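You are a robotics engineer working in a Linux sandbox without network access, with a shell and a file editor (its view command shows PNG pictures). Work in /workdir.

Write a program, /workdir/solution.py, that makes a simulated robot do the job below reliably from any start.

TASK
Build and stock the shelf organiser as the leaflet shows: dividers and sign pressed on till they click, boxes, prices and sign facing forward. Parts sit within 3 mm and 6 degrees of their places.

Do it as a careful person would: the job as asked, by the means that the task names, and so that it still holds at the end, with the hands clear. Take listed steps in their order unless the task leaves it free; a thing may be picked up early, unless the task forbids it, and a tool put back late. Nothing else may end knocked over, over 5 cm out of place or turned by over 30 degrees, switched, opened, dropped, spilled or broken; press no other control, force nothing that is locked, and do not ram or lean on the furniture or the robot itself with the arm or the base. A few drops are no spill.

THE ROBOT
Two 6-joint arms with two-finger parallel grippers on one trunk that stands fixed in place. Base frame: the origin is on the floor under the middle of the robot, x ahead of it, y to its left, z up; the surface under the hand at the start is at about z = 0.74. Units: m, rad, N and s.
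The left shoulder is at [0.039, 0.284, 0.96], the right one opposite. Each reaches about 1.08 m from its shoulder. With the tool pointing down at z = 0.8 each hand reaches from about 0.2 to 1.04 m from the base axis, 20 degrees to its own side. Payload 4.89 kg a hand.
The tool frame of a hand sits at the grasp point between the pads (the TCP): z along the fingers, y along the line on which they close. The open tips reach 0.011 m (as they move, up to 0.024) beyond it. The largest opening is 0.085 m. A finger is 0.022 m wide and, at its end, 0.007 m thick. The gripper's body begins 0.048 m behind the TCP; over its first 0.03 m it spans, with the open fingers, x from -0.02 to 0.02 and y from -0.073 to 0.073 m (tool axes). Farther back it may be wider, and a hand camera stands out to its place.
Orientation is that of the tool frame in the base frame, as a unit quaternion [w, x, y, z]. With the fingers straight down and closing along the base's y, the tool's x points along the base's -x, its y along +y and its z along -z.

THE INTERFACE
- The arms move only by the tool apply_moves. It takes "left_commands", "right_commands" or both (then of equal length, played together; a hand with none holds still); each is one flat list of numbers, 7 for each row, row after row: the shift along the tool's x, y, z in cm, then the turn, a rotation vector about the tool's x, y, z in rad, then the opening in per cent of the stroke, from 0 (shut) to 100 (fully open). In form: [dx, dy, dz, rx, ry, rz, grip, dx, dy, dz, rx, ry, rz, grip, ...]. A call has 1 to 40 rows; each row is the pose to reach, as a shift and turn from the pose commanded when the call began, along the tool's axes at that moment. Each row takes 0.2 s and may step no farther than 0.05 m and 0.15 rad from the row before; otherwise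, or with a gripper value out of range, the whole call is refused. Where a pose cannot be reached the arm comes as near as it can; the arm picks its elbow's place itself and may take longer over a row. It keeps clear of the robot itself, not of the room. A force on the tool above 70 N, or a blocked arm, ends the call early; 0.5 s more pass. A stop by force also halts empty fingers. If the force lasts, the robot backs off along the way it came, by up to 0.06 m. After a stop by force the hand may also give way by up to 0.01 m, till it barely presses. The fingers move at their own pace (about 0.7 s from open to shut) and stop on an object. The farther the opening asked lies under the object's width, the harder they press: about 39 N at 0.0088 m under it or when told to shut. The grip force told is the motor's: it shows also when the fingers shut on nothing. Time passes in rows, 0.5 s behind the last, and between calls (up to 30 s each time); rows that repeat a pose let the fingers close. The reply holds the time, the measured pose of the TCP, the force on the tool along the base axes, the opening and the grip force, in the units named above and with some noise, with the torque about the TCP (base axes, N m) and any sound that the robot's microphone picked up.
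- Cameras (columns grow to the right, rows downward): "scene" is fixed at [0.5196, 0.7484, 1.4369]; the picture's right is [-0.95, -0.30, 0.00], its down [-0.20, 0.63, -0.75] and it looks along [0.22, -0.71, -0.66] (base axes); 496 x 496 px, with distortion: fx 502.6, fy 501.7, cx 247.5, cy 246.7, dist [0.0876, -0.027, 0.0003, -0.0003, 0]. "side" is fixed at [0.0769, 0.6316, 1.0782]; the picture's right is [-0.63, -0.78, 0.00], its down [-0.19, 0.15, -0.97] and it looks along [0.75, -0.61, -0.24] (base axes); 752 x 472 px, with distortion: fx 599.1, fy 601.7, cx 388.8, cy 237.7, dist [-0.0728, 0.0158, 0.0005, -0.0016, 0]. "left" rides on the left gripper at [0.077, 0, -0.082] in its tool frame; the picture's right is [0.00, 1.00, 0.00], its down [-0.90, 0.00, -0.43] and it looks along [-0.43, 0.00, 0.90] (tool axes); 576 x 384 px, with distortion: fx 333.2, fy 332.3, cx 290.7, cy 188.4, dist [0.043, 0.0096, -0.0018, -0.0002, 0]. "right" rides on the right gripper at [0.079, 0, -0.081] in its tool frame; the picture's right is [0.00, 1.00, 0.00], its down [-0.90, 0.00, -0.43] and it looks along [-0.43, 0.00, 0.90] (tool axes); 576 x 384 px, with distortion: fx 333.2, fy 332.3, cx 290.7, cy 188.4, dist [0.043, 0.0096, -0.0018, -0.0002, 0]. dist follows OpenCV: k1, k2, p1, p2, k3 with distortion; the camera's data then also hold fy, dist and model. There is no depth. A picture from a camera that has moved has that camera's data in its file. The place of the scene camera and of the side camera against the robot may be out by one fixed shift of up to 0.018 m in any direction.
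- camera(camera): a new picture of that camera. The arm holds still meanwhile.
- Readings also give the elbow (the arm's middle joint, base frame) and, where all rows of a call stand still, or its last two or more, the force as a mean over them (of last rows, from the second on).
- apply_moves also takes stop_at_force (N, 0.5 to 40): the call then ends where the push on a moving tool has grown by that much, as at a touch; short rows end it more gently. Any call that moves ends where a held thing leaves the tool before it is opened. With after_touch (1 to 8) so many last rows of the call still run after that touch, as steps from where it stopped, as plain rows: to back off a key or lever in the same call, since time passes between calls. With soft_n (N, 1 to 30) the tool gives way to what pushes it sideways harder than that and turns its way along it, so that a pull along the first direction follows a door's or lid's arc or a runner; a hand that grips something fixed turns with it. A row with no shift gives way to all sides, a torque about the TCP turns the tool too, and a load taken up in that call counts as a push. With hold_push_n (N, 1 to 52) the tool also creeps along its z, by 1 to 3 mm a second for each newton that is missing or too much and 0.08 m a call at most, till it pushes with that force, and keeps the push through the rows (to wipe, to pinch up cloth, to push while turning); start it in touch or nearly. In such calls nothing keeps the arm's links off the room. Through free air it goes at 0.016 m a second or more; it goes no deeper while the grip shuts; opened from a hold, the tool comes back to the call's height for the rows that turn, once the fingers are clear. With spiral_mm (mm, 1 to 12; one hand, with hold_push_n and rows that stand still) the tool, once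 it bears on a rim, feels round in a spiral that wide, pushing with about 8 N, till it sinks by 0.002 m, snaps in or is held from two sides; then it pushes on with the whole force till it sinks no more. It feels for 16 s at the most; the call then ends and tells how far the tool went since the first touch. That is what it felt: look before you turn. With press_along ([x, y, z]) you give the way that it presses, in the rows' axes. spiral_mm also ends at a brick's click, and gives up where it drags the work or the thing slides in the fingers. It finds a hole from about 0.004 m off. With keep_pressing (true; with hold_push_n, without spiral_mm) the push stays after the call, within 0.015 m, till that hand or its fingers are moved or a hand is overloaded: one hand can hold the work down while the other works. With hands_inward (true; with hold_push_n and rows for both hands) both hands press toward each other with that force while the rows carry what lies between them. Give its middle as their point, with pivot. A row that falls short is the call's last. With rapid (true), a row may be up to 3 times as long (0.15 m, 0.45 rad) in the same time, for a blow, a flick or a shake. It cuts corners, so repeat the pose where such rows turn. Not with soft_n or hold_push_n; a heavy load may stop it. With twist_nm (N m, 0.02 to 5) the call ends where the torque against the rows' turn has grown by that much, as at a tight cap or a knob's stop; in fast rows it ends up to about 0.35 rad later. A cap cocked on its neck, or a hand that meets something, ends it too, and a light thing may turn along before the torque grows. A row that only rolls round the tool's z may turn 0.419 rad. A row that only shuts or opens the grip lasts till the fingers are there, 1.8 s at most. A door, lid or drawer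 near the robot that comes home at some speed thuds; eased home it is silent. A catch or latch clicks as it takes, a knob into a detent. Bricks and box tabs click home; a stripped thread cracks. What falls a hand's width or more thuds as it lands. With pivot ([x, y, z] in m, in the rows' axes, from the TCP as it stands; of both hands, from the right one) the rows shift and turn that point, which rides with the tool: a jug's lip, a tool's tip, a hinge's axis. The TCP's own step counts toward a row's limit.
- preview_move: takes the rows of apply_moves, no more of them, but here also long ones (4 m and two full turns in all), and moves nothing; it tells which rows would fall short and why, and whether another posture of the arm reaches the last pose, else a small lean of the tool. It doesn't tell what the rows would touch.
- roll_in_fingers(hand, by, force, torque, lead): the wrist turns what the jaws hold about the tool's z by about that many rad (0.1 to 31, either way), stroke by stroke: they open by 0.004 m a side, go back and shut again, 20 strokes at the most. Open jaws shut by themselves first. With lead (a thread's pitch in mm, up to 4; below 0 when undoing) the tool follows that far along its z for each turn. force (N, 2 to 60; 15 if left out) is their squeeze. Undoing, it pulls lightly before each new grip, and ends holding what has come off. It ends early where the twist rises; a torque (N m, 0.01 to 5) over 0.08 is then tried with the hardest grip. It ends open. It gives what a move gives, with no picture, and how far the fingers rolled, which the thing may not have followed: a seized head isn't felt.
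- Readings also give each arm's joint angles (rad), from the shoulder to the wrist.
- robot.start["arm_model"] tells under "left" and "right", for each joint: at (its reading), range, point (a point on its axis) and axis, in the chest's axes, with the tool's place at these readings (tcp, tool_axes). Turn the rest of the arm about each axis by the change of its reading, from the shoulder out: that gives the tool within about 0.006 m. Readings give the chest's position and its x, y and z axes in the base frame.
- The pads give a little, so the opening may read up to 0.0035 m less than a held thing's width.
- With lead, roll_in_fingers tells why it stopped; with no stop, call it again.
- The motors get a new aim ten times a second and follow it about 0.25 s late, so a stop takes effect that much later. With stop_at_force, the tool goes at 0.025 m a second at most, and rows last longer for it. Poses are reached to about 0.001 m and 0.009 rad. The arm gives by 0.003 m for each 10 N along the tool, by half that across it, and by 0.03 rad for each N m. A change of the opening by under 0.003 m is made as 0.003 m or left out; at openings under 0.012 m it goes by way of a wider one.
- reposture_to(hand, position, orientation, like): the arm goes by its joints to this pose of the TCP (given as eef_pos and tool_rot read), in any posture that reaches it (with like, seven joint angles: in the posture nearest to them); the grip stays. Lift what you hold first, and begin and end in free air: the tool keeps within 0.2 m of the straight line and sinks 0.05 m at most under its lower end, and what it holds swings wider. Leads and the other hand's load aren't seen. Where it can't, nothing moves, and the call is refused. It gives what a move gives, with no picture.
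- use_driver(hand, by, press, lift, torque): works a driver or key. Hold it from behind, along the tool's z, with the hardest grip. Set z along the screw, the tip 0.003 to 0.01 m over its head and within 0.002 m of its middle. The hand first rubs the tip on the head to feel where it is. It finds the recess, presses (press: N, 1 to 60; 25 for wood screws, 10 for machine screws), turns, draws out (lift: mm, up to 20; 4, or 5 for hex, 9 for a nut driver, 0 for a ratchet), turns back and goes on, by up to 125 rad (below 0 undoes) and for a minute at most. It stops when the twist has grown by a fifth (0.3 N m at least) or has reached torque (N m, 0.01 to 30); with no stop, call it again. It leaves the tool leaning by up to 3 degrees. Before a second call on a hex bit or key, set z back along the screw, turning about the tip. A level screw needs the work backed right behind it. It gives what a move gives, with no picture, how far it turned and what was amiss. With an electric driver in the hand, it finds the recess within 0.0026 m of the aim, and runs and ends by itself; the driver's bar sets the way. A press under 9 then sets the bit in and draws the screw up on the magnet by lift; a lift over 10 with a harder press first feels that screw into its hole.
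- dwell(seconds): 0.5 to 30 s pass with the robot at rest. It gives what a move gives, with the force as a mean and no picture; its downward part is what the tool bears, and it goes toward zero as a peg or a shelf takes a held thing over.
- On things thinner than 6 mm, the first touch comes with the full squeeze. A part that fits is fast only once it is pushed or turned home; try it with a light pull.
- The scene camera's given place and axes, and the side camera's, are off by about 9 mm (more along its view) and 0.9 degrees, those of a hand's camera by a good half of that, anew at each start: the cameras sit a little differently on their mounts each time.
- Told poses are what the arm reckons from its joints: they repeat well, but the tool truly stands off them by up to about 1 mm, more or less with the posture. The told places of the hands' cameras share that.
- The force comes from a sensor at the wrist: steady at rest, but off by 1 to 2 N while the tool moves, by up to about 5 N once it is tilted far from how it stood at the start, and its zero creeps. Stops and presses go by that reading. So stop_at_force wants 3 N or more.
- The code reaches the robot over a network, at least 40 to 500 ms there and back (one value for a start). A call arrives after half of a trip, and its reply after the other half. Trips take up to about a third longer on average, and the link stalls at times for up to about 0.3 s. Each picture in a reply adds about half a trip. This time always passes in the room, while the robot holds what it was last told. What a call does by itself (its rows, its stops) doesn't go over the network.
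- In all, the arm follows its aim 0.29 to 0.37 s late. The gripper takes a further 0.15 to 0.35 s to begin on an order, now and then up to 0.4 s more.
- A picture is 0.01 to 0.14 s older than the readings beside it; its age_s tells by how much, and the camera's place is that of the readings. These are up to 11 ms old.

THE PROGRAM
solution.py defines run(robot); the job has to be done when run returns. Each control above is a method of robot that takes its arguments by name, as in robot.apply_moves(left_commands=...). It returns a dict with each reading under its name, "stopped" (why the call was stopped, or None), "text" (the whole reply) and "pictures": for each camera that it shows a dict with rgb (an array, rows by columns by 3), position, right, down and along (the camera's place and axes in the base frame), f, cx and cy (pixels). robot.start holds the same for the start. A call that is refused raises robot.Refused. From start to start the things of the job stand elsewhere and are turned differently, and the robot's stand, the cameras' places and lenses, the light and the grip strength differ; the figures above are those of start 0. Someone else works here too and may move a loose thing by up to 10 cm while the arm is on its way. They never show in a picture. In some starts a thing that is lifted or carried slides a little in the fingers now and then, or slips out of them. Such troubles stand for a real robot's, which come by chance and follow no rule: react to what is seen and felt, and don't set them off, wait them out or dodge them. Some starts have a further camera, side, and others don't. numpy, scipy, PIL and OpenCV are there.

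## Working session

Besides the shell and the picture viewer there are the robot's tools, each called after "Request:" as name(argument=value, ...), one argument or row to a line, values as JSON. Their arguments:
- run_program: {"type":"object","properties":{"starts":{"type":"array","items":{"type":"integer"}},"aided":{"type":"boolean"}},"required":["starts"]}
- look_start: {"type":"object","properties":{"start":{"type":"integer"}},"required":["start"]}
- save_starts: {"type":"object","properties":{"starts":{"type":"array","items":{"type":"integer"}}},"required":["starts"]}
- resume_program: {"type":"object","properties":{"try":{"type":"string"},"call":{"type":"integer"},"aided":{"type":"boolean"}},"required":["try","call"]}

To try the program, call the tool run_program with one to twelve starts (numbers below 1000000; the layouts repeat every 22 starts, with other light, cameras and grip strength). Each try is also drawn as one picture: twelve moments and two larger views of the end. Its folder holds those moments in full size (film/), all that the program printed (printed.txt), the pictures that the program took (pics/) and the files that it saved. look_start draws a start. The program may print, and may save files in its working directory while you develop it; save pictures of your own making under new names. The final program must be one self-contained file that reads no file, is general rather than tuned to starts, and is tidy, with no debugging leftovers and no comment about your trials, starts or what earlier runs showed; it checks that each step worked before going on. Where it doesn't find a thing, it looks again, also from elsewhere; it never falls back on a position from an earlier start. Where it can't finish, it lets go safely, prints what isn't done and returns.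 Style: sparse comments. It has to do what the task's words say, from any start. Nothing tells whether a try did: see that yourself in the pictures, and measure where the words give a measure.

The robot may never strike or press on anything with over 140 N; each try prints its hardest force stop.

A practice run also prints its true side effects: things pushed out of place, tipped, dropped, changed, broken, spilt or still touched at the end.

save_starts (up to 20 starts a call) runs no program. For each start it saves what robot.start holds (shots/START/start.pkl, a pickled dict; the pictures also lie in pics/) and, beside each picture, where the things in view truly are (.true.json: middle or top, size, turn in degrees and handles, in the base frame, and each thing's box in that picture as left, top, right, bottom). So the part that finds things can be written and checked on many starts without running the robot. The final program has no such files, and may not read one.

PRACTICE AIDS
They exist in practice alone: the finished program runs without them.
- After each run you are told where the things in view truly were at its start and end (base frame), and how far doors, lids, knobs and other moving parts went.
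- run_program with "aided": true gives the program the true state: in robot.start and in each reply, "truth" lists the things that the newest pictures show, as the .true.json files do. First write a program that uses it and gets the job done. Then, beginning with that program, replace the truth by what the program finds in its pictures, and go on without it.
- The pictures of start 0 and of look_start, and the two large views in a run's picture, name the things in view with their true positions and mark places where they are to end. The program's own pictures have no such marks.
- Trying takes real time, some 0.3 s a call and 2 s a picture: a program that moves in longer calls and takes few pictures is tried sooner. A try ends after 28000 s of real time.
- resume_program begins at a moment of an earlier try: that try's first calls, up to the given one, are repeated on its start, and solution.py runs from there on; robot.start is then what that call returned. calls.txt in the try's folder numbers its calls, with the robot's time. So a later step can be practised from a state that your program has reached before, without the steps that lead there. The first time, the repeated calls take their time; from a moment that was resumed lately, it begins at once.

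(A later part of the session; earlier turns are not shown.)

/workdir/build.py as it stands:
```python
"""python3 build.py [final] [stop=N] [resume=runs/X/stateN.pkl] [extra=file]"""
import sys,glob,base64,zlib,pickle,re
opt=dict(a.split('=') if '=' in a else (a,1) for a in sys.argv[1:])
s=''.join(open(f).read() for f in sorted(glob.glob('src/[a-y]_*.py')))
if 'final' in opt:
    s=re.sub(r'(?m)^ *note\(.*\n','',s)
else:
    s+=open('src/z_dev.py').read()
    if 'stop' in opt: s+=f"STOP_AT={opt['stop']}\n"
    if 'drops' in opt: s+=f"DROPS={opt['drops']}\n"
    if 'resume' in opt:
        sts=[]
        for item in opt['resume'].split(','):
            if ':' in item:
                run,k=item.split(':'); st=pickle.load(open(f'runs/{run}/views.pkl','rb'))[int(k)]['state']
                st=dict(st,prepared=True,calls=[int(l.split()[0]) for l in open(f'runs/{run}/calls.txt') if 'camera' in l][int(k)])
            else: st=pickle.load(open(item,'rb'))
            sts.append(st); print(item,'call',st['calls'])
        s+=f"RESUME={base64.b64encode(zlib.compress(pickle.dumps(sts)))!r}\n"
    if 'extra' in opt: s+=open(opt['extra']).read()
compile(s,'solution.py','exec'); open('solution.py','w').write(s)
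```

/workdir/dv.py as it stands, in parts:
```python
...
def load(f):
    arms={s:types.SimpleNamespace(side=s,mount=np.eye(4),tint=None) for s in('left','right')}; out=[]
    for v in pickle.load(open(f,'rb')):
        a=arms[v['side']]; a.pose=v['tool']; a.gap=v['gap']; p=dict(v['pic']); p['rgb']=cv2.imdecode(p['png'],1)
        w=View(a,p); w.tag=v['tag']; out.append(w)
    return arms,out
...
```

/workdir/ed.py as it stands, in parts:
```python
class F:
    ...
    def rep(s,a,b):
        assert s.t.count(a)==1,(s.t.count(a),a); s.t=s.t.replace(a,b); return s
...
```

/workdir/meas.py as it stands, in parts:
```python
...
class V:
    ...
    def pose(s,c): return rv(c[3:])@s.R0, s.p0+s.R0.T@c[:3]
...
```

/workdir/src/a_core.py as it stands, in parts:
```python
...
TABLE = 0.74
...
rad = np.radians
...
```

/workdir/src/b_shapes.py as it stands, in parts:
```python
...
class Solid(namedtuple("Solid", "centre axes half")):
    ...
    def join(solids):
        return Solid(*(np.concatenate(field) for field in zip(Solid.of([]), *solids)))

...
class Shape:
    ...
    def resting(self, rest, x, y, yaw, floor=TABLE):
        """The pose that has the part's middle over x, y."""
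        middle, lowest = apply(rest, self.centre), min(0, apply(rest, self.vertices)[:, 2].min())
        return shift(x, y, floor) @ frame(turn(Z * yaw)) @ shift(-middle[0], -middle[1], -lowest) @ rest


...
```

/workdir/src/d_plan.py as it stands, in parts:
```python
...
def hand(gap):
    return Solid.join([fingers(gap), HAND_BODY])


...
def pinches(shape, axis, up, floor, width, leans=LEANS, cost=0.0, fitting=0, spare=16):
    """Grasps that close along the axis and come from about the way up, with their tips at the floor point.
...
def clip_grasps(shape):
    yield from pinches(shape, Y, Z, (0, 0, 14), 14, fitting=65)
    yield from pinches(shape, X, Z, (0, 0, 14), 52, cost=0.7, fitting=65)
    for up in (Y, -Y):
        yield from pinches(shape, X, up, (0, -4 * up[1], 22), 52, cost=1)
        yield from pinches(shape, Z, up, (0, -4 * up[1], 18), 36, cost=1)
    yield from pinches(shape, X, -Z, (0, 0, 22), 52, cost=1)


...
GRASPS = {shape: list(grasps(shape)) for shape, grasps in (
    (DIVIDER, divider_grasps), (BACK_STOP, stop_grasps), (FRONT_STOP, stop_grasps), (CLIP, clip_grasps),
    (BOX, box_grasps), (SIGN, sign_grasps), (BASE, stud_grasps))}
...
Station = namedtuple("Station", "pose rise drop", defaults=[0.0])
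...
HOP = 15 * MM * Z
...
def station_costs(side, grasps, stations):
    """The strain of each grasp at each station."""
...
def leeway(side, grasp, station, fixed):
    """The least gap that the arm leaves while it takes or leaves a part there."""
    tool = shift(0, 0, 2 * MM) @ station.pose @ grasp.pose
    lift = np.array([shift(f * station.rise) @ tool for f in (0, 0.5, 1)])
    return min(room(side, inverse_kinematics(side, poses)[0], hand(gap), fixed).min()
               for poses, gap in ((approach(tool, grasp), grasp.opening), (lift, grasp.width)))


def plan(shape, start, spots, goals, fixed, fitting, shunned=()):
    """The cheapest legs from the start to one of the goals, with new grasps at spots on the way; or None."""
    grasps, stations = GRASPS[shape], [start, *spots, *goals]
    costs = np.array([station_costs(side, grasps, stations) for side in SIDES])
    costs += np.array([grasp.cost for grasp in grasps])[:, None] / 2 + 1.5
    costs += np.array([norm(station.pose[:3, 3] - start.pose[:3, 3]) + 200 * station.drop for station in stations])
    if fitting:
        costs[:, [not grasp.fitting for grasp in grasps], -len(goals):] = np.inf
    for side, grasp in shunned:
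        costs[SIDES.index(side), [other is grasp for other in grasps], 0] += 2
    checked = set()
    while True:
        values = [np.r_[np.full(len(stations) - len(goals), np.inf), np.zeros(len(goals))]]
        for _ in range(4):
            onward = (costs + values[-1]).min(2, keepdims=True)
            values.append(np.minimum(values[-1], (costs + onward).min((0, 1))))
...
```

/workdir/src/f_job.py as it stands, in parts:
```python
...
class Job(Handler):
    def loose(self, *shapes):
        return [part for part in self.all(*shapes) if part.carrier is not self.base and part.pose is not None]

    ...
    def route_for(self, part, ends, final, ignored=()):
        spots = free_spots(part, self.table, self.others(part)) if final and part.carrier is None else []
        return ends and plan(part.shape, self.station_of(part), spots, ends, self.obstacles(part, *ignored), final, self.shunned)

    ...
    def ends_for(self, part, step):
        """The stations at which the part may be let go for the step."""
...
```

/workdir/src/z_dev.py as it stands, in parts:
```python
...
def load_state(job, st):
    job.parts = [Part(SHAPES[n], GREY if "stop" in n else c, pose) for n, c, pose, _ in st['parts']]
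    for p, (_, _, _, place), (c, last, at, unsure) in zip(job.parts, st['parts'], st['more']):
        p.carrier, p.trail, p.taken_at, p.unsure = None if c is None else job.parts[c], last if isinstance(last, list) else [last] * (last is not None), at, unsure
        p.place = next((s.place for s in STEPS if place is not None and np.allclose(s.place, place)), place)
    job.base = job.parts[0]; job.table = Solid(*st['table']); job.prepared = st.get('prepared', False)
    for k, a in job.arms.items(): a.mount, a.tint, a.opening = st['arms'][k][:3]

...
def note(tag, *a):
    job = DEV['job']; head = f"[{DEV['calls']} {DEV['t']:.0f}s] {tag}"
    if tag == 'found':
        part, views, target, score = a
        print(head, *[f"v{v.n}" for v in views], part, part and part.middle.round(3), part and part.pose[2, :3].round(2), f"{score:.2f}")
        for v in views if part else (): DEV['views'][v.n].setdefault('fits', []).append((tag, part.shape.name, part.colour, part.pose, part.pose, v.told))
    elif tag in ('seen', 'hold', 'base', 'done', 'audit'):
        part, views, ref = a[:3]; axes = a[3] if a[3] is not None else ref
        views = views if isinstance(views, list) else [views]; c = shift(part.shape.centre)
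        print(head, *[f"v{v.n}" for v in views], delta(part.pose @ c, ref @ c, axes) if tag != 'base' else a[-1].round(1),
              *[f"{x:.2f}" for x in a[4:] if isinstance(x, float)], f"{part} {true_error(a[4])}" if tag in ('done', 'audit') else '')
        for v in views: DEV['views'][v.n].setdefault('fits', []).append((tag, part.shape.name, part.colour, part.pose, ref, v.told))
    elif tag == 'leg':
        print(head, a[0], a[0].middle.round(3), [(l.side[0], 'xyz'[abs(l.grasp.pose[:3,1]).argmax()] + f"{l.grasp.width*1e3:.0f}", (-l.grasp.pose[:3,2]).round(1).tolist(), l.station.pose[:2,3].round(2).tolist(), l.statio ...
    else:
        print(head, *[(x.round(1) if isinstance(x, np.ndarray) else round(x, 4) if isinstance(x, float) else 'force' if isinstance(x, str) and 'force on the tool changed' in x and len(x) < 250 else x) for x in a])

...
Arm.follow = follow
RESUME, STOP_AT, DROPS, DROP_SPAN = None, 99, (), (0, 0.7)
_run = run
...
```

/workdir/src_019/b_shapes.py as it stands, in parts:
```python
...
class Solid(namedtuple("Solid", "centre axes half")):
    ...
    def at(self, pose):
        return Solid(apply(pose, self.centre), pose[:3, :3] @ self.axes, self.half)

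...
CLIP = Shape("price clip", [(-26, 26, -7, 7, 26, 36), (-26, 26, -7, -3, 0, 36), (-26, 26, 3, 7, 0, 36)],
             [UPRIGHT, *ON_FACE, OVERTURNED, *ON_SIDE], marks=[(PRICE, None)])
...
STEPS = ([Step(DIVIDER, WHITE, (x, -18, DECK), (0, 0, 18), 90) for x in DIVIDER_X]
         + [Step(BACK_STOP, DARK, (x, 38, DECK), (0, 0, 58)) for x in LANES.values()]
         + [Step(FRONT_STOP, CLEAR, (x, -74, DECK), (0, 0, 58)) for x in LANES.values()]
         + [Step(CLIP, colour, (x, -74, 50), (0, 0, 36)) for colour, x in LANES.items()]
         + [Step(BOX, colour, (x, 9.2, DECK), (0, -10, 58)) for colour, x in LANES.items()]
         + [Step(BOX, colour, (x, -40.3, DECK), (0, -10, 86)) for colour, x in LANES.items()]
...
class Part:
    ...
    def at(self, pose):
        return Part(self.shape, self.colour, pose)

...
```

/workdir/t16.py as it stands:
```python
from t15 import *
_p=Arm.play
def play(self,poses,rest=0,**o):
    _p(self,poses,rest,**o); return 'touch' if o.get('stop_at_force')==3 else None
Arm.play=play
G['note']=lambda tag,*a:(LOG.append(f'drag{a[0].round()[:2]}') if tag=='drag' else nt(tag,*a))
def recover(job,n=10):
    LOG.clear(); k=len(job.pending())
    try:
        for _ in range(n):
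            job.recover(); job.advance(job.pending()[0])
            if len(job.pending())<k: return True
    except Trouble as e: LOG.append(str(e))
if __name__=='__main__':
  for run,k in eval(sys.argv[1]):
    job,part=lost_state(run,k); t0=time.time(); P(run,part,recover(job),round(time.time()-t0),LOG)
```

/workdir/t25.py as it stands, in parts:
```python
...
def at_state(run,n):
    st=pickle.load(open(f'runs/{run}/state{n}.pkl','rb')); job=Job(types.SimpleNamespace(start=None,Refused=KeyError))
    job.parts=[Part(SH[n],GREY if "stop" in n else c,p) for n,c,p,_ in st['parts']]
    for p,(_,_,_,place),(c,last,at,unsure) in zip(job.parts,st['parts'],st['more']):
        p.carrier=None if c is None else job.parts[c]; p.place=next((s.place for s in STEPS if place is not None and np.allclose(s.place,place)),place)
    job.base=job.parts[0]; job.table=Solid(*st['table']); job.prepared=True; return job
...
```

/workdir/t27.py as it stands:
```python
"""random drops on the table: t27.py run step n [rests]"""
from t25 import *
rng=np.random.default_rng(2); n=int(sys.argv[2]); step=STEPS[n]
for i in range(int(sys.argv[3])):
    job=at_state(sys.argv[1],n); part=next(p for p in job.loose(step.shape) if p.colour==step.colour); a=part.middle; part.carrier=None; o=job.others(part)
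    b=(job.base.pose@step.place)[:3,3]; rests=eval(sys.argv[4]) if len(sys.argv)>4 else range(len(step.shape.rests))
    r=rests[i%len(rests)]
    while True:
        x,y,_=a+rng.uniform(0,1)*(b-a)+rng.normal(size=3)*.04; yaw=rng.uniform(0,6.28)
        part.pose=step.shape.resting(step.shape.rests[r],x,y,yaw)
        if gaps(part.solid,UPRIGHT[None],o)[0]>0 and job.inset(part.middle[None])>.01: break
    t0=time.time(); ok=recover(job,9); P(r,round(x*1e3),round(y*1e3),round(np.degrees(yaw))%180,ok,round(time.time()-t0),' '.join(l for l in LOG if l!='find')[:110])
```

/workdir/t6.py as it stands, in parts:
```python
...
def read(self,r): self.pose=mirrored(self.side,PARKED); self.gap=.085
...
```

```bash
cd /workdir && export OMP_NUM_THREADS=1; cat > t28.py <<'E'
from t25 import *
step=STEPS[11]; job=at_state('019_start23',11); part=next(p for p in job.loose(step.shape) if p.colour==step.colour)
x,y,_=part.middle
_l=G['leeway']; N=[0]
def lw(side,grasp,station,fixed):
    g=_l(side,grasp,station,fixed); N[0]+=1
    if N[0]%150==0: P(N[0],side,[i for i,q in enumerate(GRASPS[CLIP]) if q is grasp],station.pose[2].round(2),station.pose[:2,3].round(2),round(g*1e3,1))
    return g
G['leeway']=lw
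part.pose=CLIP.resting(CLIP.rests[3],x,y,0.3); t0=time.time()
legs=job.route_for(part,job.ends_for(part,step),True); P(legs and len(legs),time.time()-t0,N)
E
timeout 200 python3 -u t28.py
```

```text
150 right [116] [ 0.   -1.    0.    0.75] [ 0.65 -0.38] -7.0
300 right [24] [ 0.   -1.    0.    0.75] [ 0.67 -0.54] -5.5
450 left [116] [ 0.   -1.    0.    0.75] [0.85 0.37] -5.5
600 right [80] [ 0.   -1.    0.    0.75] [ 0.64 -0.11] -49.7
750 left [24] [ 0.   -1.    0.    0.75] [0.65 0.62] -43.7
900 right [116] [ 0.   -1.    0.    0.75] [ 0.67 -0.48] -5.5
1050 left [116] [ 0.   -1.    0.    0.75] [0.78 0.64] -109.6
1200 left [116] [ 0.   -1.    0.    0.75] [0.87 0.52] -5.5
1350 left [117] [ 0.   -1.    0.    0.75] [0.91 0.4 ] -46.0
1500 left [26] [0.   1.   0.   0.75] [ 0.64 -0.07] -36.5
1650 left [27] [0.   1.   0.   0.75] [ 0.65 -0.07] -51.8
1800 right [114] [0.   1.   0.   0.75] [ 0.73 -0.53] -43.7
1950 left [45] [ 0.    0.   -1.    0.78] [ 0.65 -0.05] 1.5
2100 right [118] [0.   1.   0.   0.75] [ 0.65 -0.14] -8.7
2250 left [28] [ 0.   -1.    0.    0.75] [ 0.66 -0.07] -21.6
2400 right [78] [ 0.    0.   -1.    0.78] [ 0.85 -0.3 ] -69.6
2550 right [79] [ 0.    0.   -1.    0.78] [ 0.65 -0.12] 0.3
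2700 left [91] [ 0.   -1.    0.    0.75] [ 0.74 -0.15] 5.0
2850 right [31] [0.   1.   0.   0.75] [ 0.67 -0.47] -5.8
3000 right [119] [0.   1.   0.   0.75] [ 0.72 -0.57] -5.8
3150 left [114] [0.   1.   0.   0.75] [0.85 0.44] -43.7
3300 right [123] [0.   1.   0.   0.75] [ 0.66 -0.14] -16.5
3450 right [84] [ 0.   -1.    0.    0.75] [ 0.67 -0.39] 5.0
3600 right [79] [ 0.   -1.    0.    0.75] [ 0.66 -0.42] 5.0
3750 right [44] [ 0.    0.   -1.    0.78] [ 0.65 -0.55] -29.7
3900 right [44] [0.   1.   0.   0.75] [ 0.73 -0.53] 5.0
4050 left [81] [ 0.   -1.    0.    0.75] [0.66 0.58] 5.0
4200 left [120] [ 0.   -1.    0.    0.75] [0.64 0.62] -5.8
4350 right [83] [ 0.    0.   -1.    0.78] [ 0.73 -0.15] -5.8
4500 right [46] [0.   1.   0.   0.75] [ 0.63 -0.54] 5.0
4650 right [123] [0.   1.   0.   0.75] [ 0.74 -0.54] -5.2
4800 right [46] [0.   1.   0.   0.75] [ 0.66 -0.38] 5.0
4950 left [78] [ 0.    0.   -1.    0.78] [0.85 0.35] -54.2
5100 right [123] [0.   1.   0.   0.75] [ 0.66 -0.46] -5.2
5250 right [123] [0.   1.   0.   0.75] [ 0.63 -0.05] -5.2
5400 right [50] [0.   1.   0.   0.75] [ 0.63 -0.39] -39.5
5550 right [89] [ 0.   -1.    0.    0.75] [ 0.73 -0.13] -36.5
5700 left [31] [0.   1.   0.   0.75] [0.78 0.61] -54.0
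5850 left [119] [0.   1.   0.   0.75] [0.82 0.57] -5.8
6000 left [52] [0.   1.   0.   0.75] [ 0.66 -0.03] -43.8
6150 left [82] [ 0.    0.   -1.    0.78] [0.93 0.33] -0.6
6300 right [118] [0.   1.   0.   0.75] [0.84 0.26] -49.9
6450 left [93] [ 0.   -1.    0.    0.75] [0.94 0.26] 5.0
6600 left [80] [ 0.   -1.    0.    0.75] [0.66 0.58] 5.0
6750 right [86] [ 0.   -1.    0.    0.75] [ 0.65 -0.53] 5.0
6900 right [52] [ 0.    0.   -1.    0.78] [ 0.85 -0.3 ] -12.7
7050 right [87] [ 0.    0.   -1.    0.78] [ 0.65 -0.55] 1.8
7200 left [115] [0.   1.   0.   0.75] [0.91 0.26] -30.8
7350 left [61] [0.   1.   0.   0.75] [0.88 0.58] 5.0
7500 right [49] [ 0.    0.   -1.    0.78] [0.85 0.28] -39.5
7650 left [122] [0.   1.   0.   0.75] [0.7  0.63] -5.2
7800 left [42] [0.   1.   0.   0.75] [0.73 0.59] 5.0
7950 left [53] [ 0.    0.   -1.    0.78] [0.85 0.28] -39.7
8100 right [124] [ 0.   -1.    0.    0.75] [ 0.78 -0.56] -5.2
8250 left [86] [ 0.    0.   -1.    0.78] [0.93 0.25] -45.2
8400 right [53] [ 0.    0.   -1.    0.78] [ 0.8  -0.55] 1.8
8550 left [86] [ 0.    0.   -1.    0.78] [ 0.65 -0.05] -1.3
8700 right [107] [-1.    0.    0.    0.77] [ 0.66 -0.03] 13.8
8850 left [125] [ 0.   -1.    0.    0.75] [0.83 0.62] -5.2
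None 46.13522672653198 [8978]
```

```bash
cd /workdir && export OMP_NUM_THREADS=1; cat > t28.py <<'E'
from t25 import *
step=STEPS[11]; job=at_state('019_start23',11); gs=GRASPS[CLIP]
for r,ids in((3,[44,48,52,53,79,83,86,87,114,115,116,117,118,119,120,121]),(1,[43,44,46,47,48,49,50,52,53]),(0,[43,46,47,50,51])):
  for i in ids:
    out=[]
    for yaw in range(0,360,30):
        st=Station(CLIP.resting(CLIP.rests[r],.72,.4,rad(yaw)),HOP); c=station_costs('left',[gs[i]],[st])[0,0]
        out.append(f"{leeway('left',gs[i],st,job.table)*1e3:.0f}" if np.isfinite(c) else '.')
    P(r,i,' '.join(out))
E
timeout 200 python3 -u t28.py
```

```text
3 44 1 1 . . . 1 1 1 1 . 1 1
3 48 1 1 1 . 1 1 1 1 1 . 1 1
3 52 2 2 2 2 2 2 2 2 2 2 2 2
3 53 2 2 2 . 2 2 2 2 2 2 2 2
3 79 1 1 1 . 1 1 1 1 . . . 1
3 83 1 1 1 . 1 1 1 1 1 . 1 1
3 86 2 2 2 2 2 2 2 2 2 . 2 2
3 87 2 2 2 2 2 2 2 2 2 2 2 2
3 114 16 16 16 16 16 16 16 16 16 . 16 16
3 115 16 16 16 . 16 16 16 16 16 16 16 16
3 116 16 16 16 16 16 16 16 16 16 . 16 16
3 117 16 16 16 . 16 16 16 16 16 16 16 16
3 118 16 16 16 . 16 16 16 16 16 . 16 16
3 119 14 14 14 . . 14 14 14 14 16 14 14
3 120 14 14 14 16 14 14 14 14 14 . . 14
3 121 16 16 16 . 16 16 16 16 16 . 16 16
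1 43 5 5 5 . 5 5 5 5 5 5 5 5
1 44 5 5 5 5 5 5 5 5 5 . 5 5
1 46 5 5 5 . 5 5 5 5 5 . 5 5
1 47 3 3 3 . . 3 3 3 3 5 3 3
1 48 3 3 3 5 3 3 3 3 3 . . 3
1 49 5 5 5 . 5 5 5 5 5 5 5 5
1 50 5 5 . . . 5 5 5 5 . 5 5
1 52 -33 -33 -33 -9 -33 -33 -33 -33 . . . -33
1 53 5 5 5 . 5 5 5 5 . . . 5
0 43 9 9 9 . 9 9 9 9 . . . 9
0 46 7 7 7 9 7 7 7 7 7 . . 7
0 47 9 9 9 . 9 9 9 9 9 . 9 9
0 50 10 10 10 10 10 10 10 10 10 . 10 10
0 51 10 10 10 10 10 10 10 10 10 10 10 10
```

```bash
cd /workdir && export OMP_NUM_THREADS=1; cat > e_.py <<'E'
from ed import *
with F('src/d_plan.py') as f:
    f.rep("pinches(shape, X, up, (0, -4 * up[1], 22), 52, cost=1)","pinches(shape, X, up, (0, -4 * up[1], 20), 52, cost=1)")
    f.rep("""    if fitting:
        costs[:, [not""","""    levels = np.array([station.pose[2] for station in stations[1:]])
    for k, grasp in enumerate(grasps):
        corners = hand(grasp.width).at(grasp.pose).corners().reshape(-1, 3)
        costs[:, k, 1:][:, (corners @ levels[:, :3].T).min(0) + levels[:, 3] < TABLE] = np.inf
    if fitting:
        costs[:, [not""")
E
python3 e_.py; pkill -f t25.py; (timeout 2400 python3 -u t25.py 019_start23 11 14 > tmp/t25a.txt 2>&1 &) ; timeout 550 python3 -u t27.py 019_start23 11 10 '[3,3,4,5,1]'; cat tmp/t25a.txt
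```

```text
3 715 -141 36 True 3 pr:r30 pr:r60 pr:r0
3 727 -70 152 True 4 pr:r60 pr:r60 pr:r0
4 763 -66 67 True 1 pr:l30 pr:l30
5 745 -92 114 True 1 pr:l45 pr:l30 pr:r0
1 827 -42 38 True 9 bo:r0 pr:r0 pr:r60 pr:r0
3 741 -94 52 True 3 pr:r45 pr:r60 pr:r0
3 731 -57 158 True 4 pr:r45 pr:l60 pr:l0
4 816 -14 69 True 3 bo:r0 pr:r45
5 728 -54 14 True 1 pr:r45 pr:l0
1 685 -20 139 True 3 pr:l0 pr:r60 pr:r0
1 -71 -42 90 True 19 ba:l0 drag[-5. 70.] pr:l0 ba:l0 pr:l60 pr:l0
```

```bash
cd /workdir && export OMP_NUM_THREADS=1; for a in "019_start26 1 6" "019_start27 5 4" "019_start28 8 4" "019_start26 14 12" "019_start28 17 6"; do echo == $a; timeout 200 python3 -u t27.py $a; done 2>&1 | cut -c1-120;  cat tmp/t25a.txt
```

```text
== 019_start26 1 6
0 700 511 160 True 1 di:l0 di:l60 di:l0
1 702 556 92 True 1 di:l0 di:l60 di:l0
2 792 500 166 True 2 di:l0 di:l60 di:l0
0 727 563 97 True 1 di:l0 di:l60 di:l0
1 732 511 141 True 1 di:l0 di:l60 di:l0
2 746 518 39 True 1 di:l0 di:l60 di:l0
== 019_start27 5 4
0 715 255 76 True 1 ba:l0
0 740 251 179 True 1 ba:l60
0 796 276 125 True 1 ba:l60
0 793 247 175 True 1 ba:l60
== 019_start28 8 4
0 910 -42 38 True 1 fr:l15
0 806 -63 21 True 2 fr:r0 fr:r45
0 870 254 125 True 2 fr:l15 fr:r45
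0 857 323 100 True 2 fr:l15 fr:r45
== 019_start26 14 12
0 765 -263 36 None 15 drag[-39.  -7.] drag[-18.   9.] drag[-14. -14.] drag[ -3. -20.] drag[  9. -18.] drag[  3. -20.] dr
1 798 -116 152 None 12 drag[-39.  -7.] drag[-18.   9.] drag[-14. -14.] drag[ -3. -20.] drag[  9. -18.] drag[  3. -20.] d
2 838 -93 67 None 12 drag[-39.  -7.] drag[-18.   9.] drag[-14. -14.] drag[ -3. -20.] drag[  9. -18.] drag[  3. -20.] dra
3 791 -143 158 None 13 drag[-39.  -7.] drag[-18.   9.] drag[-14. -14.] drag[ -3. -20.] drag[  9. -18.] drag[  3. -20.] d
4 783 -157 14 None 13 drag[-39.  -7.] drag[-18.   9.] drag[-14. -14.] drag[ -3. -20.] drag[  9. -18.] drag[  3. -20.] dr
5 770 -296 120 None 15 drag[-39.  -7.] drag[-18.   9.] drag[-14. -14.] drag[ -3. -20.] drag[  9. -18.] drag[  3. -20.] d
0 711 -421 1 None 14 drag[-62. -32.] drag[ -6. -40.] drag[-3. 20.] drag[ -3. -20.] drag[ 3. 20.] drag[ -3. -20.] drag[20
1 728 -359 160 None 17 drag[-39.  -7.] drag[-14.  14.] drag[-14. -14.] drag[ 3. 20.] drag[ -3. -20.] drag[ 3. 20.] drag[
2 747 -396 109 None 15 drag[-35. -19.] drag[-40.   6.] drag[ 14. -14.] drag[-14.  14.] drag[  3. -20.] drag[  9. -18.] d
3 764 -139 106 None 11 drag[-39.  -7.] drag[-18.   9.] drag[-14. -14.] drag[ -3. -20.] drag[  9. -18.] drag[  3. -20.] d
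4 729 -279 92 None 15 drag[-39.  -7.] drag[-18.   9.] drag[-14. -14.] drag[ -3. -20.] drag[  9. -18.] drag[  3. -20.] dr
5 814 -82 117 None 13 drag[-39.  -7.] drag[-18.   9.] drag[-14. -14.] drag[ -3. -20.] drag[  9. -18.] drag[  3. -20.] dr
== 019_start28 17 6
Traceback (most recent call last):
  File "/workdir/t27.py", line 12, in <module>
    t0=time.time(); ok=recover(job,9); P(r,round(x*1e3),round(y*1e3),round(np.degrees(yaw))%180,ok,round(time.time()-t0)
                       ~~~~~~~^^^^^^^
  File "/workdir/t16.py", line 11, in recover
    job.recover(); job.advance(job.pending()[0])
                   ~~~~~~~~~~~^^^^^^^^^^^^^^^^^^
  File "src/f_job.py", line 445, in advance
    if not (any(self.make_room(part, self.ends_for(part, step), True, 2) for part in parts) or self.dislodge(parts[0])):
                                                                                                             ~~~~~^^^
IndexError: list index out of range
1 -71 -42 90 True 19 ba:l0 drag[-5. 70.] pr:l0 ba:l0 pr:l60 pr:l0
3 3 9 53 True 36 fr:l0 ba:l0 drag[10. 39.] pr:l0 ba:l0 fr:l0 pr:l60 pr:l60 pr:l0
4 73 -50 29 True 16 ba:l0 drag[11. 17.] drag[24. 97.] ba:l0 pr:l45 pr:l30
1 81 -40 77 True 15 fr:l0 drag[  1. -20.] pr:l0 fr:l0 pr:r0 pr:r60 pr:r0
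2 88 -4 112 True 15 fr:l0 drag[-17. -68.] pr:l0 fr:l0 pr:r0 pr:l60 pr:l0
0 -71 -40 113 True 2 drag[-17.  11.] pr:r0
3 -3 -48 48 True 28 fr:l0 drag[-24. -97.] fr:l0 pr:l0 pr:r30 pr:l60 pr:l0
5 6 -54 167 True 18 ba:l0 drag[-8. 19.] drag[24. 97.] ba:l0 pr:l45 pr:l30 pr:r0
3 87 7 37 True 32 fr:l0 ba:l0 drag[21. 34.] pr:l0 ba:l0 fr:l0 pr:l60 pr:l60 pr:l0
5 -98 -7 94 True 16 ba:l0 drag[-1. 20.] pr:l30 ba:l0 pr:l30 pr:l30 pr:l0
0 -88 -29 122 True 2 drag[ 5. 19.] pr:r15
5 -98 -4 42 True 19 ba:l0 drag[37. 60.] ba:l0 drag[76. 65.] pr:l60 pr:l0
```

```bash
cd /workdir; export OMP_NUM_THREADS=1; cat tmp/t25a.txt | tail -n 2; python3 - <<'E'
import pickle
st=pickle.load(open('runs/019_start26/state14.pkl','rb'))
for n,c,p,place in st['parts']:
    if n=='box' and place is not None: print(n,c,place[:3,3])
E
sed -i 's/np.allclose(s.place,place)/np.allclose(s.place,place,atol=1e-3)/' t25.py t10.py; sed -i 's/np.allclose(s.place, place)/np.allclose(s.place, place, atol=1e-3)/' src/z_dev.py
for a in "019_start26 14 12" "019_start28 17 6"; do echo == $a; timeout 250 python3 -u t27.py $a; done 2>&1 | cut -c1-120
```

```text
4 -77 -4 71 True 17 ba:l0 drag[-5. 70.] ba:l15 pr:l30
5 -1 -15 172 True 12 fr:l0 drag[-24. -97.] fr:l0 pr:r45 pr:l30 pr:r0
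box 8 [-0.085   0.0095  0.012 ]
== 019_start26 14 12
0 765 -263 36 True 7 bo:l0
1 798 -116 152 True 7 bo:l0
2 838 -93 67 True 7 bo:l0
3 791 -143 158 True 7 bo:l0
4 783 -157 14 True 7 bo:l0
5 770 -296 120 True 7 bo:l0
0 711 -421 1 True 7 bo:l0
1 728 -359 160 True 7 bo:l0
2 747 -396 109 True 7 bo:l0
3 764 -139 106 True 7 bo:l0
4 729 -279 92 True 6 bo:l0
5 814 -82 117 True 7 bo:l0
== 019_start28 17 6
0 954 -117 36 True 0 bo:r45
1 918 -60 67 True 3 drag[-80. -60.] bo:r0 bo:l30
2 964 -72 114 True 1 bo:r45
3 917 -50 38 True 2 bo:r30 bo:r30 bo:l0
4 992 -68 52 True 4 si:r40 bo:r30 bo:r30 bo:l0
5 937 -40 158 True 2 bo:r45 bo:r30 bo:l15
```

```bash
cd /workdir
for r in 020_start29 020_start32 021_start29 022_start32; do echo $r; grep -h '===' runs/$r/log.txt | tail -n 2; tail -n 4 runs/$r/log.txt | cut -c1-170; done; ls runs | tail -n 12; python3 lg.py '021_start29' 150 | grep -v '??' | tail -n 30
```

```text
020_start29
=== step 5 call 459
=== step 6 call 534
no back stop can be brought to its place; trying again
Stopped: there is no more headway.
Not in place: back stop, front stop, front stop, front stop, pink price clip, teal price clip, orange price clip, pink box, teal box, orange box, pink box, teal box, oran
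cpu 164 calls 637 views 166 t 1517.2
020_start32
=== step 5 call 509
=== step 6 call 679
no back stop can be brought to its place; trying again
Stopped: there is no more headway.
Not in place: back stop, front stop, front stop, front stop, pink price clip, teal price clip, orange price clip, pink box, teal box, orange box, pink box, teal box, oran
cpu 205 calls 822 views 245 t 1910.3
021_start29
=== step 8 call 685
=== step 9 call 888
no front stop can be brought to its place; trying again
Stopped: there is no more headway.
Not in place: front stop, pink price clip, teal price clip, orange price clip, pink box, teal box, orange box, pink box, teal box, orange box, sign
cpu 210 calls 1162 views 199 t 2905.7
022_start32
=== step 6 call 733
no back stop can be brought to its place; trying again
Stopped: there is no more headway.
Not in place: back stop, front stop, front stop, front stop, pink price clip, teal price clip, orange price clip, pink box, teal box, orange box, pink box, teal box, oran
cpu 86 calls 871 views 51 t 2030.5
018_start1
019_start23
019_start26
019_start27
019_start28
020_start29
020_start30
020_start31
020_start32
021_start29
022_start32
023_start30
s9 [1048 2478s] found v157 v158 v159 v160 v161 v162 front stop [0.743 0.091 0.795] [-0.97  0.1   0.22] 0.71
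s9 [1054 2500s] drag [18.8 -6.8  0. ] [18.8 -5.7  3.3]
s9 [1065 2527s] found v163 v164 v165 front stop [0.789 0.079 0.757] [-0.02  1.   -0.06] 0.78
s9 no front stop can be brought to its place; trying again
s9 [1072 2553s] found v166 v167 v168 front stop [0.789 0.083 0.757] [-0.02  1.   -0.06] 0.91
s9 no front stop can be brought to its place; trying again
s9 [1081 2590s] found v169 v170 v171 front stop [0.789 0.08  0.756] [-0.02  1.   -0.06] 0.82
s9 no front stop can be brought to its place; trying again
s9 [1089 2620s] found v172 v173 v174 front stop [0.789 0.083 0.758] [-0.02  1.   -0.06] 0.92
s9 no front stop can be brought to its place; trying again
s9 [1098 2657s] found v175 v176 v177 front stop [0.79  0.082 0.753] [-0.  1.  0.] 0.87
s9 no front stop can be brought to its place; trying again
s9 [1107 2690s] found v178 v179 v180 front stop [0.79  0.083 0.757] [-0.02  1.   -0.06] 0.88
s9 no front stop can be brought to its place; trying again
s9 [1116 2727s] found v181 v182 v183 front stop [0.789 0.084 0.759] [-0.02  1.   -0.06] 0.81
s9 no front stop can be brought to its place; trying again
s9 [1125 2761s] found v184 v185 v186 front stop [0.788 0.084 0.759] [-0.02  1.   -0.06] 0.82
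s9 no front stop can be brought to its place; trying again
s9 [1134 2794s] found v187 v188 v189 front stop [0.788 0.084 0.759] [-0.02  1.   -0.06] 0.82
s9 no front stop can be brought to its place; trying again
s9 [1143 2828s] found v190 v191 v192 front stop [0.788 0.084 0.759] [-0.02  1.   -0.06] 0.81
s9 no front stop can be brought to its place; trying again
s9 [1152 2861s] found v193 v194 v195 front stop [0.788 0.084 0.759] [-0.02  1.   -0.06] 0.80
s9 no front stop can be brought to its place; trying again
s9 [1161 2894s] found v196 v197 v198 front stop [0.789 0.083 0.755] [-0.01  1.    0.01] 0.90
s9 no front stop can be brought to its place; trying again
s9 Stopped: there is no more headway.
s9 Not in place: front stop, pink price clip, teal price clip, orange price clip, pink box, teal box, orange box, pink box, teal box, orange box, sign
s9 cpu 210 calls 1162 views 199 t 2905.7
   err rms true [0.9 0.4 0.3] seen-true [0.9 0.2 0.5] []
```

```bash
cd /workdir && wc -l runs/021_start29/calls.txt; head -n 2 runs/021_start29/calls.txt | cut -c1-120; grep -c camera runs/021_start29/calls.txt; sed -n '1063,1067p' runs/021_start29/calls.txt | cut -c1-100; python3 - <<'E'
import re
s=open('/workdir/build.py').read()
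s=s.replace("""run,k=item.split(':'); st=pickle.load(open(f'runs/{run}/views.pkl','rb'))[int(k)]['state']""","""run,k=item.split(':'); vs=pickle.load(open(f'runs/{run}/views.pkl','rb')); st=vs[int(k)]['state']""").replace("if 'camera' in l][int(k)])","if 'camera' in l][int(k)-len(vs)])")
open('/workdir/build.py','w').write(s)
E
python3 build.py resume=020_start32:206,021_start29:165 stop=10
```

```text
1162 runs/021_start29/calls.txt
1 3.4 s apply_moves
2 7.0 s apply_moves
324
1063 2522.6 s apply_moves
1064 2526.8 s apply_moves
1065 2527.0 s camera
1066 2538.4 s apply_moves
1067 2538.6 s camera
020_start32:206 call 716
021_start29:165 call 1065
```

Request:
resume_program(
  try="021_start29",
  call=1065,
  aided=true,
)

```text
start 29: the program ran to its end; ended at 2932 s after 157 calls; force stops 0; side effects: none; picture: runs/024_start29/film.png
truly, at the start (base frame, m): shelf organiser base middle [0.809, 0.084, 0.75], turned -94.0 degrees; clear front stop middle [0.716, 0.42, 0.776], turned -96.0 degrees; clear front stop middle [0.761, 0.415, 0.776], turned -96.0 degrees; clear front stop middle [0.805, 0.41, 0.776], turned -96.0 degrees; grey back stop middle [0.706, 0.316, 0.786], turned -96.0 degrees; grey back stop middle [0.751, 0.311, 0.786], turned -96.0 degrees; grey back stop middle [0.796, 0.306, 0.786], turned -96.0 degrees; pink rose mask box middle [1.001, 0.062, 0.8], turned -10.0 degrees; pink rose mask box middle [0.83, -0.505, 0.8], turned 120.0 degrees; pink price clip middle [0.645, -0.037, 0.758], turned 72.0 degrees; teal sea spray box middle [0.817, -0.34, 0.8], turned -123.0 degrees; teal sea spray box middle [0.755, -0.157, 0.8], turned -171.0 degrees; teal price clip middle [0.678, -0.426, 0.758], turned -7.0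 degrees; orange ginger tonic box middle [0.727, -0.239, 0.8], turned 80.0 degrees; orange ginger tonic box middle [0.969, -0.041, 0.8], turned -39.0 degrees; orange price clip middle [0.661, -0.177, 0.758], turned -98.0 degrees
truly, at the end (base frame, m): shelf organiser base middle [0.81, 0.081, 0.75], turned -94.0 degrees; clear front stop middle [0.729, 0.001, 0.784], turned 85.0 degrees; clear front stop middle [0.742, 0.171, 0.784], turned -94.0 degrees; clear front stop middle [0.736, 0.086, 0.784], turned -94.0 degrees; grey back stop middle [0.848, 0.078, 0.794], turned -94.0 degrees; grey back stop middle [0.841, -0.008, 0.794], turned -94.0 degrees; grey back stop middle [0.854, 0.163, 0.794], turned 86.0 degrees; pink rose mask box middle [1.001, 0.062, 0.8], turned -10.0 degrees; pink rose mask box middle [0.83, -0.505, 0.8], turned 120.0 degrees; pink price clip middle [0.645, -0.037, 0.758], turned 72.0 degrees; teal sea spray box middle [0.817, -0.34, 0.8], turned -123.0 degrees; teal sea spray box middle [0.755, -0.157, 0.8], turned -171.0 degrees; teal price clip middle [0.678, -0.426, 0.758], turned -7.0 degrees; orange ginger tonic box middle [0.727, -0.239, 0.8], turned 80.0 degrees; orange ginger tonic box middle [0.969, -0.041, 0.8], turned -39.0 degrees; orange price clip middle [0.661, -0.177, 0.758], turned -98.0 degrees
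SystemError: stop

cpu 53 calls 1222 views 31 t 2932.0
```

```bash
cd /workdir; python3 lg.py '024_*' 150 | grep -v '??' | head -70
```

```text
## runs/024_start29
s [1073 2550s] found v0 v1 v2 front stop [0.79  0.082 0.753] [-0.  1. -0.] 0.82
s9 [1108 2649s] found v6 v7 v8 front stop [0.79  0.083 0.756] [-0.02  1.    0.01] 0.82
s8 [1115 2682s] drag [-99.7   7.6   0. ] [-99.3   7.9 -12.2]
s8 [1127 2715s] found v9 v10 v11 front stop [0.691 0.089 0.75 ] [ 0.15  0.99 -0.02] 0.83
s8 the fingers missed the front stop; trying again
s8 [1146 2774s] found v13 v14 v15 front stop [0.692 0.1   0.75 ] [ 0.16  0.99 -0.01] 0.83
s8 [1205 2898s] lower False [-0.  -0.4 45.1]
s8 Traceback (most recent call last):
s8   File "solution.py", line 2265, in run
s8     try: _run(Spy(robot))
s8          ~~~~^^^^^^^^^^^^
s8   File "solution.py", line 2136, in run
s8     job.work()
s8     ~~~~~~~~^^
s8   File "solution.py", line 2114, in work
s8     if self.proceed():
s8        ~~~~~~~~~~~~^^
s8   File "solution.py", line 2102, in proceed
s8     self.advance(steps[0])
s8     ~~~~~~~~~~~~^^^^^^^^^^
s8   File "solution.py", line 2229, in advance
s8     if n == STOP_AT: raise SystemError('stop')
s8                      ^^^^^^^^^^^^^^^^^^^^^^^^^
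s8 SystemError: stop
s8 cpu 53 calls 1222 views 31 t 2932.0
```

Request:
resume_program(
  try="020_start32",
  call=716,
  aided=true,
)

```text
start 32: the program ran to its end; ended at 2050 s after 229 calls; force stops 0; side effects: none; picture: runs/025_start32/film.png
truly, at the start (base frame, m): shelf organiser base middle [0.826, 0.091, 0.75], turned -89.0 degrees; clear front stop middle [0.671, 0.458, 0.776], turned -92.0 degrees; clear front stop middle [0.716, 0.457, 0.776], turned -92.0 degrees; clear front stop middle [0.761, 0.455, 0.776], turned -92.0 degrees; grey back stop middle [0.669, 0.354, 0.786], turned -92.0 degrees; grey back stop middle [0.714, 0.353, 0.786], turned -92.0 degrees; grey back stop middle [0.759, 0.351, 0.786], turned -92.0 degrees; pink rose mask box middle [1.02, -0.273, 0.8], turned 156.0 degrees; pink rose mask box middle [0.777, -0.297, 0.8], turned 52.0 degrees; pink price clip middle [0.836, -0.499, 0.758], turned 115.0 degrees; teal sea spray box middle [0.807, -0.414, 0.8], turned -130.0 degrees; teal sea spray box middle [1.032, 0.029, 0.8], turned -123.0 degrees; teal price clip middle [0.791, -0.103, 0.758], turned 4.0 degrees; orange ginger tonic box middle [0.67, -0.329, 0.8], turned 167.0 degrees; orange ginger tonic box middle [0.687, -0.116, 0.8], turned -73.0 degrees; orange price clip middle [0.967, -0.472, 0.758], turned 86.0 degrees
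truly, at the end (base frame, m): shelf organiser base middle [0.826, 0.091, 0.75], turned -89.0 degrees; clear front stop middle [0.754, 0.004, 0.784], turned 92.0 degrees; clear front stop middle [0.752, 0.09, 0.784], turned 91.0 degrees; clear front stop middle [0.75, 0.173, 0.784], turned 91.0 degrees; grey back stop middle [0.864, 0.092, 0.794], turned 91.0 degrees; grey back stop middle [0.862, 0.177, 0.794], turned -89.0 degrees; grey back stop middle [0.866, 0.006, 0.794], turned -89.0 degrees; pink rose mask box middle [1.02, -0.273, 0.8], turned 156.0 degrees; pink rose mask box middle [0.777, -0.297, 0.8], turned 52.0 degrees; pink price clip middle [0.836, -0.499, 0.758], turned 115.0 degrees; teal sea spray box middle [0.807, -0.414, 0.8], turned -130.0 degrees; teal sea spray box middle [1.032, 0.029, 0.8], turned -123.0 degrees; teal price clip middle [0.791, -0.103, 0.758], turned 4.0 degrees; orange ginger tonic box middle [0.67, -0.329, 0.8], turned 167.0 degrees; orange ginger tonic box middle [0.687, -0.116, 0.8], turned -73.0 degrees; orange price clip middle [0.967, -0.472, 0.758], turned 86.0 degrees
SystemError: stop

cpu 59 calls 945 views 45 t 2049.7
```

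```bash
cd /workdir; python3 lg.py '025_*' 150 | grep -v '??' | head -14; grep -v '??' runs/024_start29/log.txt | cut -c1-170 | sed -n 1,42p
```

```text
## runs/025_start32
s [724 1546s] found v0 v1 v2 back stop [0.821 0.097 0.783] [0.02 0.78 0.63] 0.76
s [733 1579s] found v0 v1 v2 v3 v4 v5 back stop [0.821 0.096 0.78 ] [-0.01  0.78  0.62] 0.73
s6 [739 1611s] drag [-100.    -2.3    0. ] [-99.9  -2.7 -19.5]
s6 [750 1637s] found v6 v7 v8 back stop [0.805 0.094 0.778] [0.04 0.86 0.51] 0.92
s6 [783 1729s] found v12 v13 v14 back stop [0.806 0.094 0.778] [0.04 0.86 0.51] 0.92
s5 [820 1810s] lower False [ 0.1 -0.5 23.8]
[1073 2550s] found v0 v1 v2 front stop [0.79  0.082 0.753] [-0.  1. -0.] 0.82
=== step 9 call 1073
[1073 2550s] leg front stop [0.736 0.086 0.784] [('l', 'y5', [-0.0, -0.0, 1.0], [0.75, 0.3], 0.0)]
[1076 2566s] seen v3 [-0.1  0.4 -0. ][ 0.4  0.  -0.1] 
[1079 2572s] grip 0.0048 0.005
[1088 2601s] base v4 [-0.5 -0.9 -0.7] 0.09 
[1088 2601s] base v5 [ 1.4 -1.6 -0.6] 0.36 
[1088 2601s] hold v4 v5 [-0.9 -0.   0.4][-0.2 -0.2 -0.2] 
[1093 2608s] lower False [ 0.9 -0.4  0.3]
[1108 2649s] found v6 v7 v8 front stop [0.79  0.083 0.756] [-0.02  1.    0.01] 0.82
=== step 8 call 1108
[1115 2682s] drag [-99.7   7.6   0. ] [-99.3   7.9 -12.2]
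[1127 2715s] found v9 v10 v11 front stop [0.691 0.089 0.75 ] [ 0.15  0.99 -0.02] 0.83
[1127 2715s] leg front stop [0.691 0.089 0.75 ] [('r', 'z64', [0.3, 1.0, -0.0], [0.62, 0.1], 0.0)]
[1131 2734s] seen v12 [ 0.6 -0.1  1. ][-0.  -0.3  0. ] 
[1134 2740s] grip 0.0 0.064
the fingers missed the front stop; trying again
[1146 2774s] found v13 v14 v15 front stop [0.692 0.1   0.75 ] [ 0.16  0.99 -0.01] 0.83
[1146 2774s] leg front stop [0.692 0.1   0.75 ] [('l', 'z64', [0.3, 1.0, -0.0], [0.65, 0.21], 0.0)]
[1149 2787s] seen v16 [ 0.2 -0.  -0.2][ 0.   0.2 -0. ] 
[1152 2794s] grip 0.0636 0.064
[1155 2798s] hold v17 [0.2 0.7 0.4][-0.  -0.1  0.1] 
[1157 2802s] down [ 0.6 -0.4  1.5]
[1160 2805s] seen v18 [ 1.3  0.  -0.1][-0.   0.3  0. ] 
[1160 2805s] leg front stop [0.651 0.175 0.742] [('l', 'x74', [-0.0, 0.9, 0.5], [0.74, 0.09], 0.02)]
[1164 2813s] seen v19 [-1.3  0.   0.9][ 0.  -0.2 -0. ] 
[1167 2820s] grip 0.0736 0.074
[1174 2835s] base v20 [ 1.9 -0.   0.9] 0.08 
[1174 2835s] base v21 [-2.8  0.3 -0.7] 0.09 
[1174 2835s] hold v20 v21 [0.1 0.5 1.7][0.2 0.3 0.1] 
[1179 2843s] lower False [-0.4 -0.3 -3.1]
[1183 2847s] base v22 [-0.8  0.2  0.6] 0.08 
[1183 2847s] base v23 [-2.   0.1 -1.3] 0.09 
[1183 2847s] done v22 v23 [-0.2 -0.  -0.3][-0.   0.  -0.2] front stop TRUE [ 0.7 -0.2 -0. ] yaw 0.0 tilt 0
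[1183 2847s] leg front stop [0.748 0.302 0.775] [('l', 'y5', [-0.0, -0.0, 1.0], [0.73, 0.0], 0.0)]
[1188 2861s] seen v24 [-0.1 -0.6 -0. ][ 0.1 -0.   0.4] 
[1191 2867s] grip 0.0048 0.005
[1200 2891s] base v25 [-1.1 -0.5 -1.4] 0.08 
[1200 2891s] base v26 [ 1.7 -0.3 -0.5] 0.25 
[1200 2891s] hold v25 v26 [ 0.3 -0.3 -0.1][-0.1  0.2 -0.1] 
[1205 2898s] lower False [-0.  -0.4 45.1]
[1210 2906s] base v27 [-0.2 -0.  -0.2] 0.08 Traceback (most recent call last):
  File "/workdir/lg.py", line 14, in <module>
    v=[float(x) for x in re.findall(r'-?[\d.]+',l[l.index('[',5):])]; odd=(max(map(abs,v[:6]))>3.5 and v[6]>.6)
                                                                                                       ~^^^
IndexError: list index out of range
```

```bash
cd /workdir && sed -i 's/if isinstance(x, float)\], f"{part}/if isinstance(x, (float, np.floating))], f"{part}/; s/round(x, 4) if isinstance(x, float)/round(float(x), 4) if isinstance(x, (float, np.floating))/; s/None, 99, (), (0, 0.7)/None, 99, (), (0.05, 0.9)/' src/z_dev.py && python3 build.py drops='range(4,20)' && cp -r src src_026
```

```text
(no output)
```

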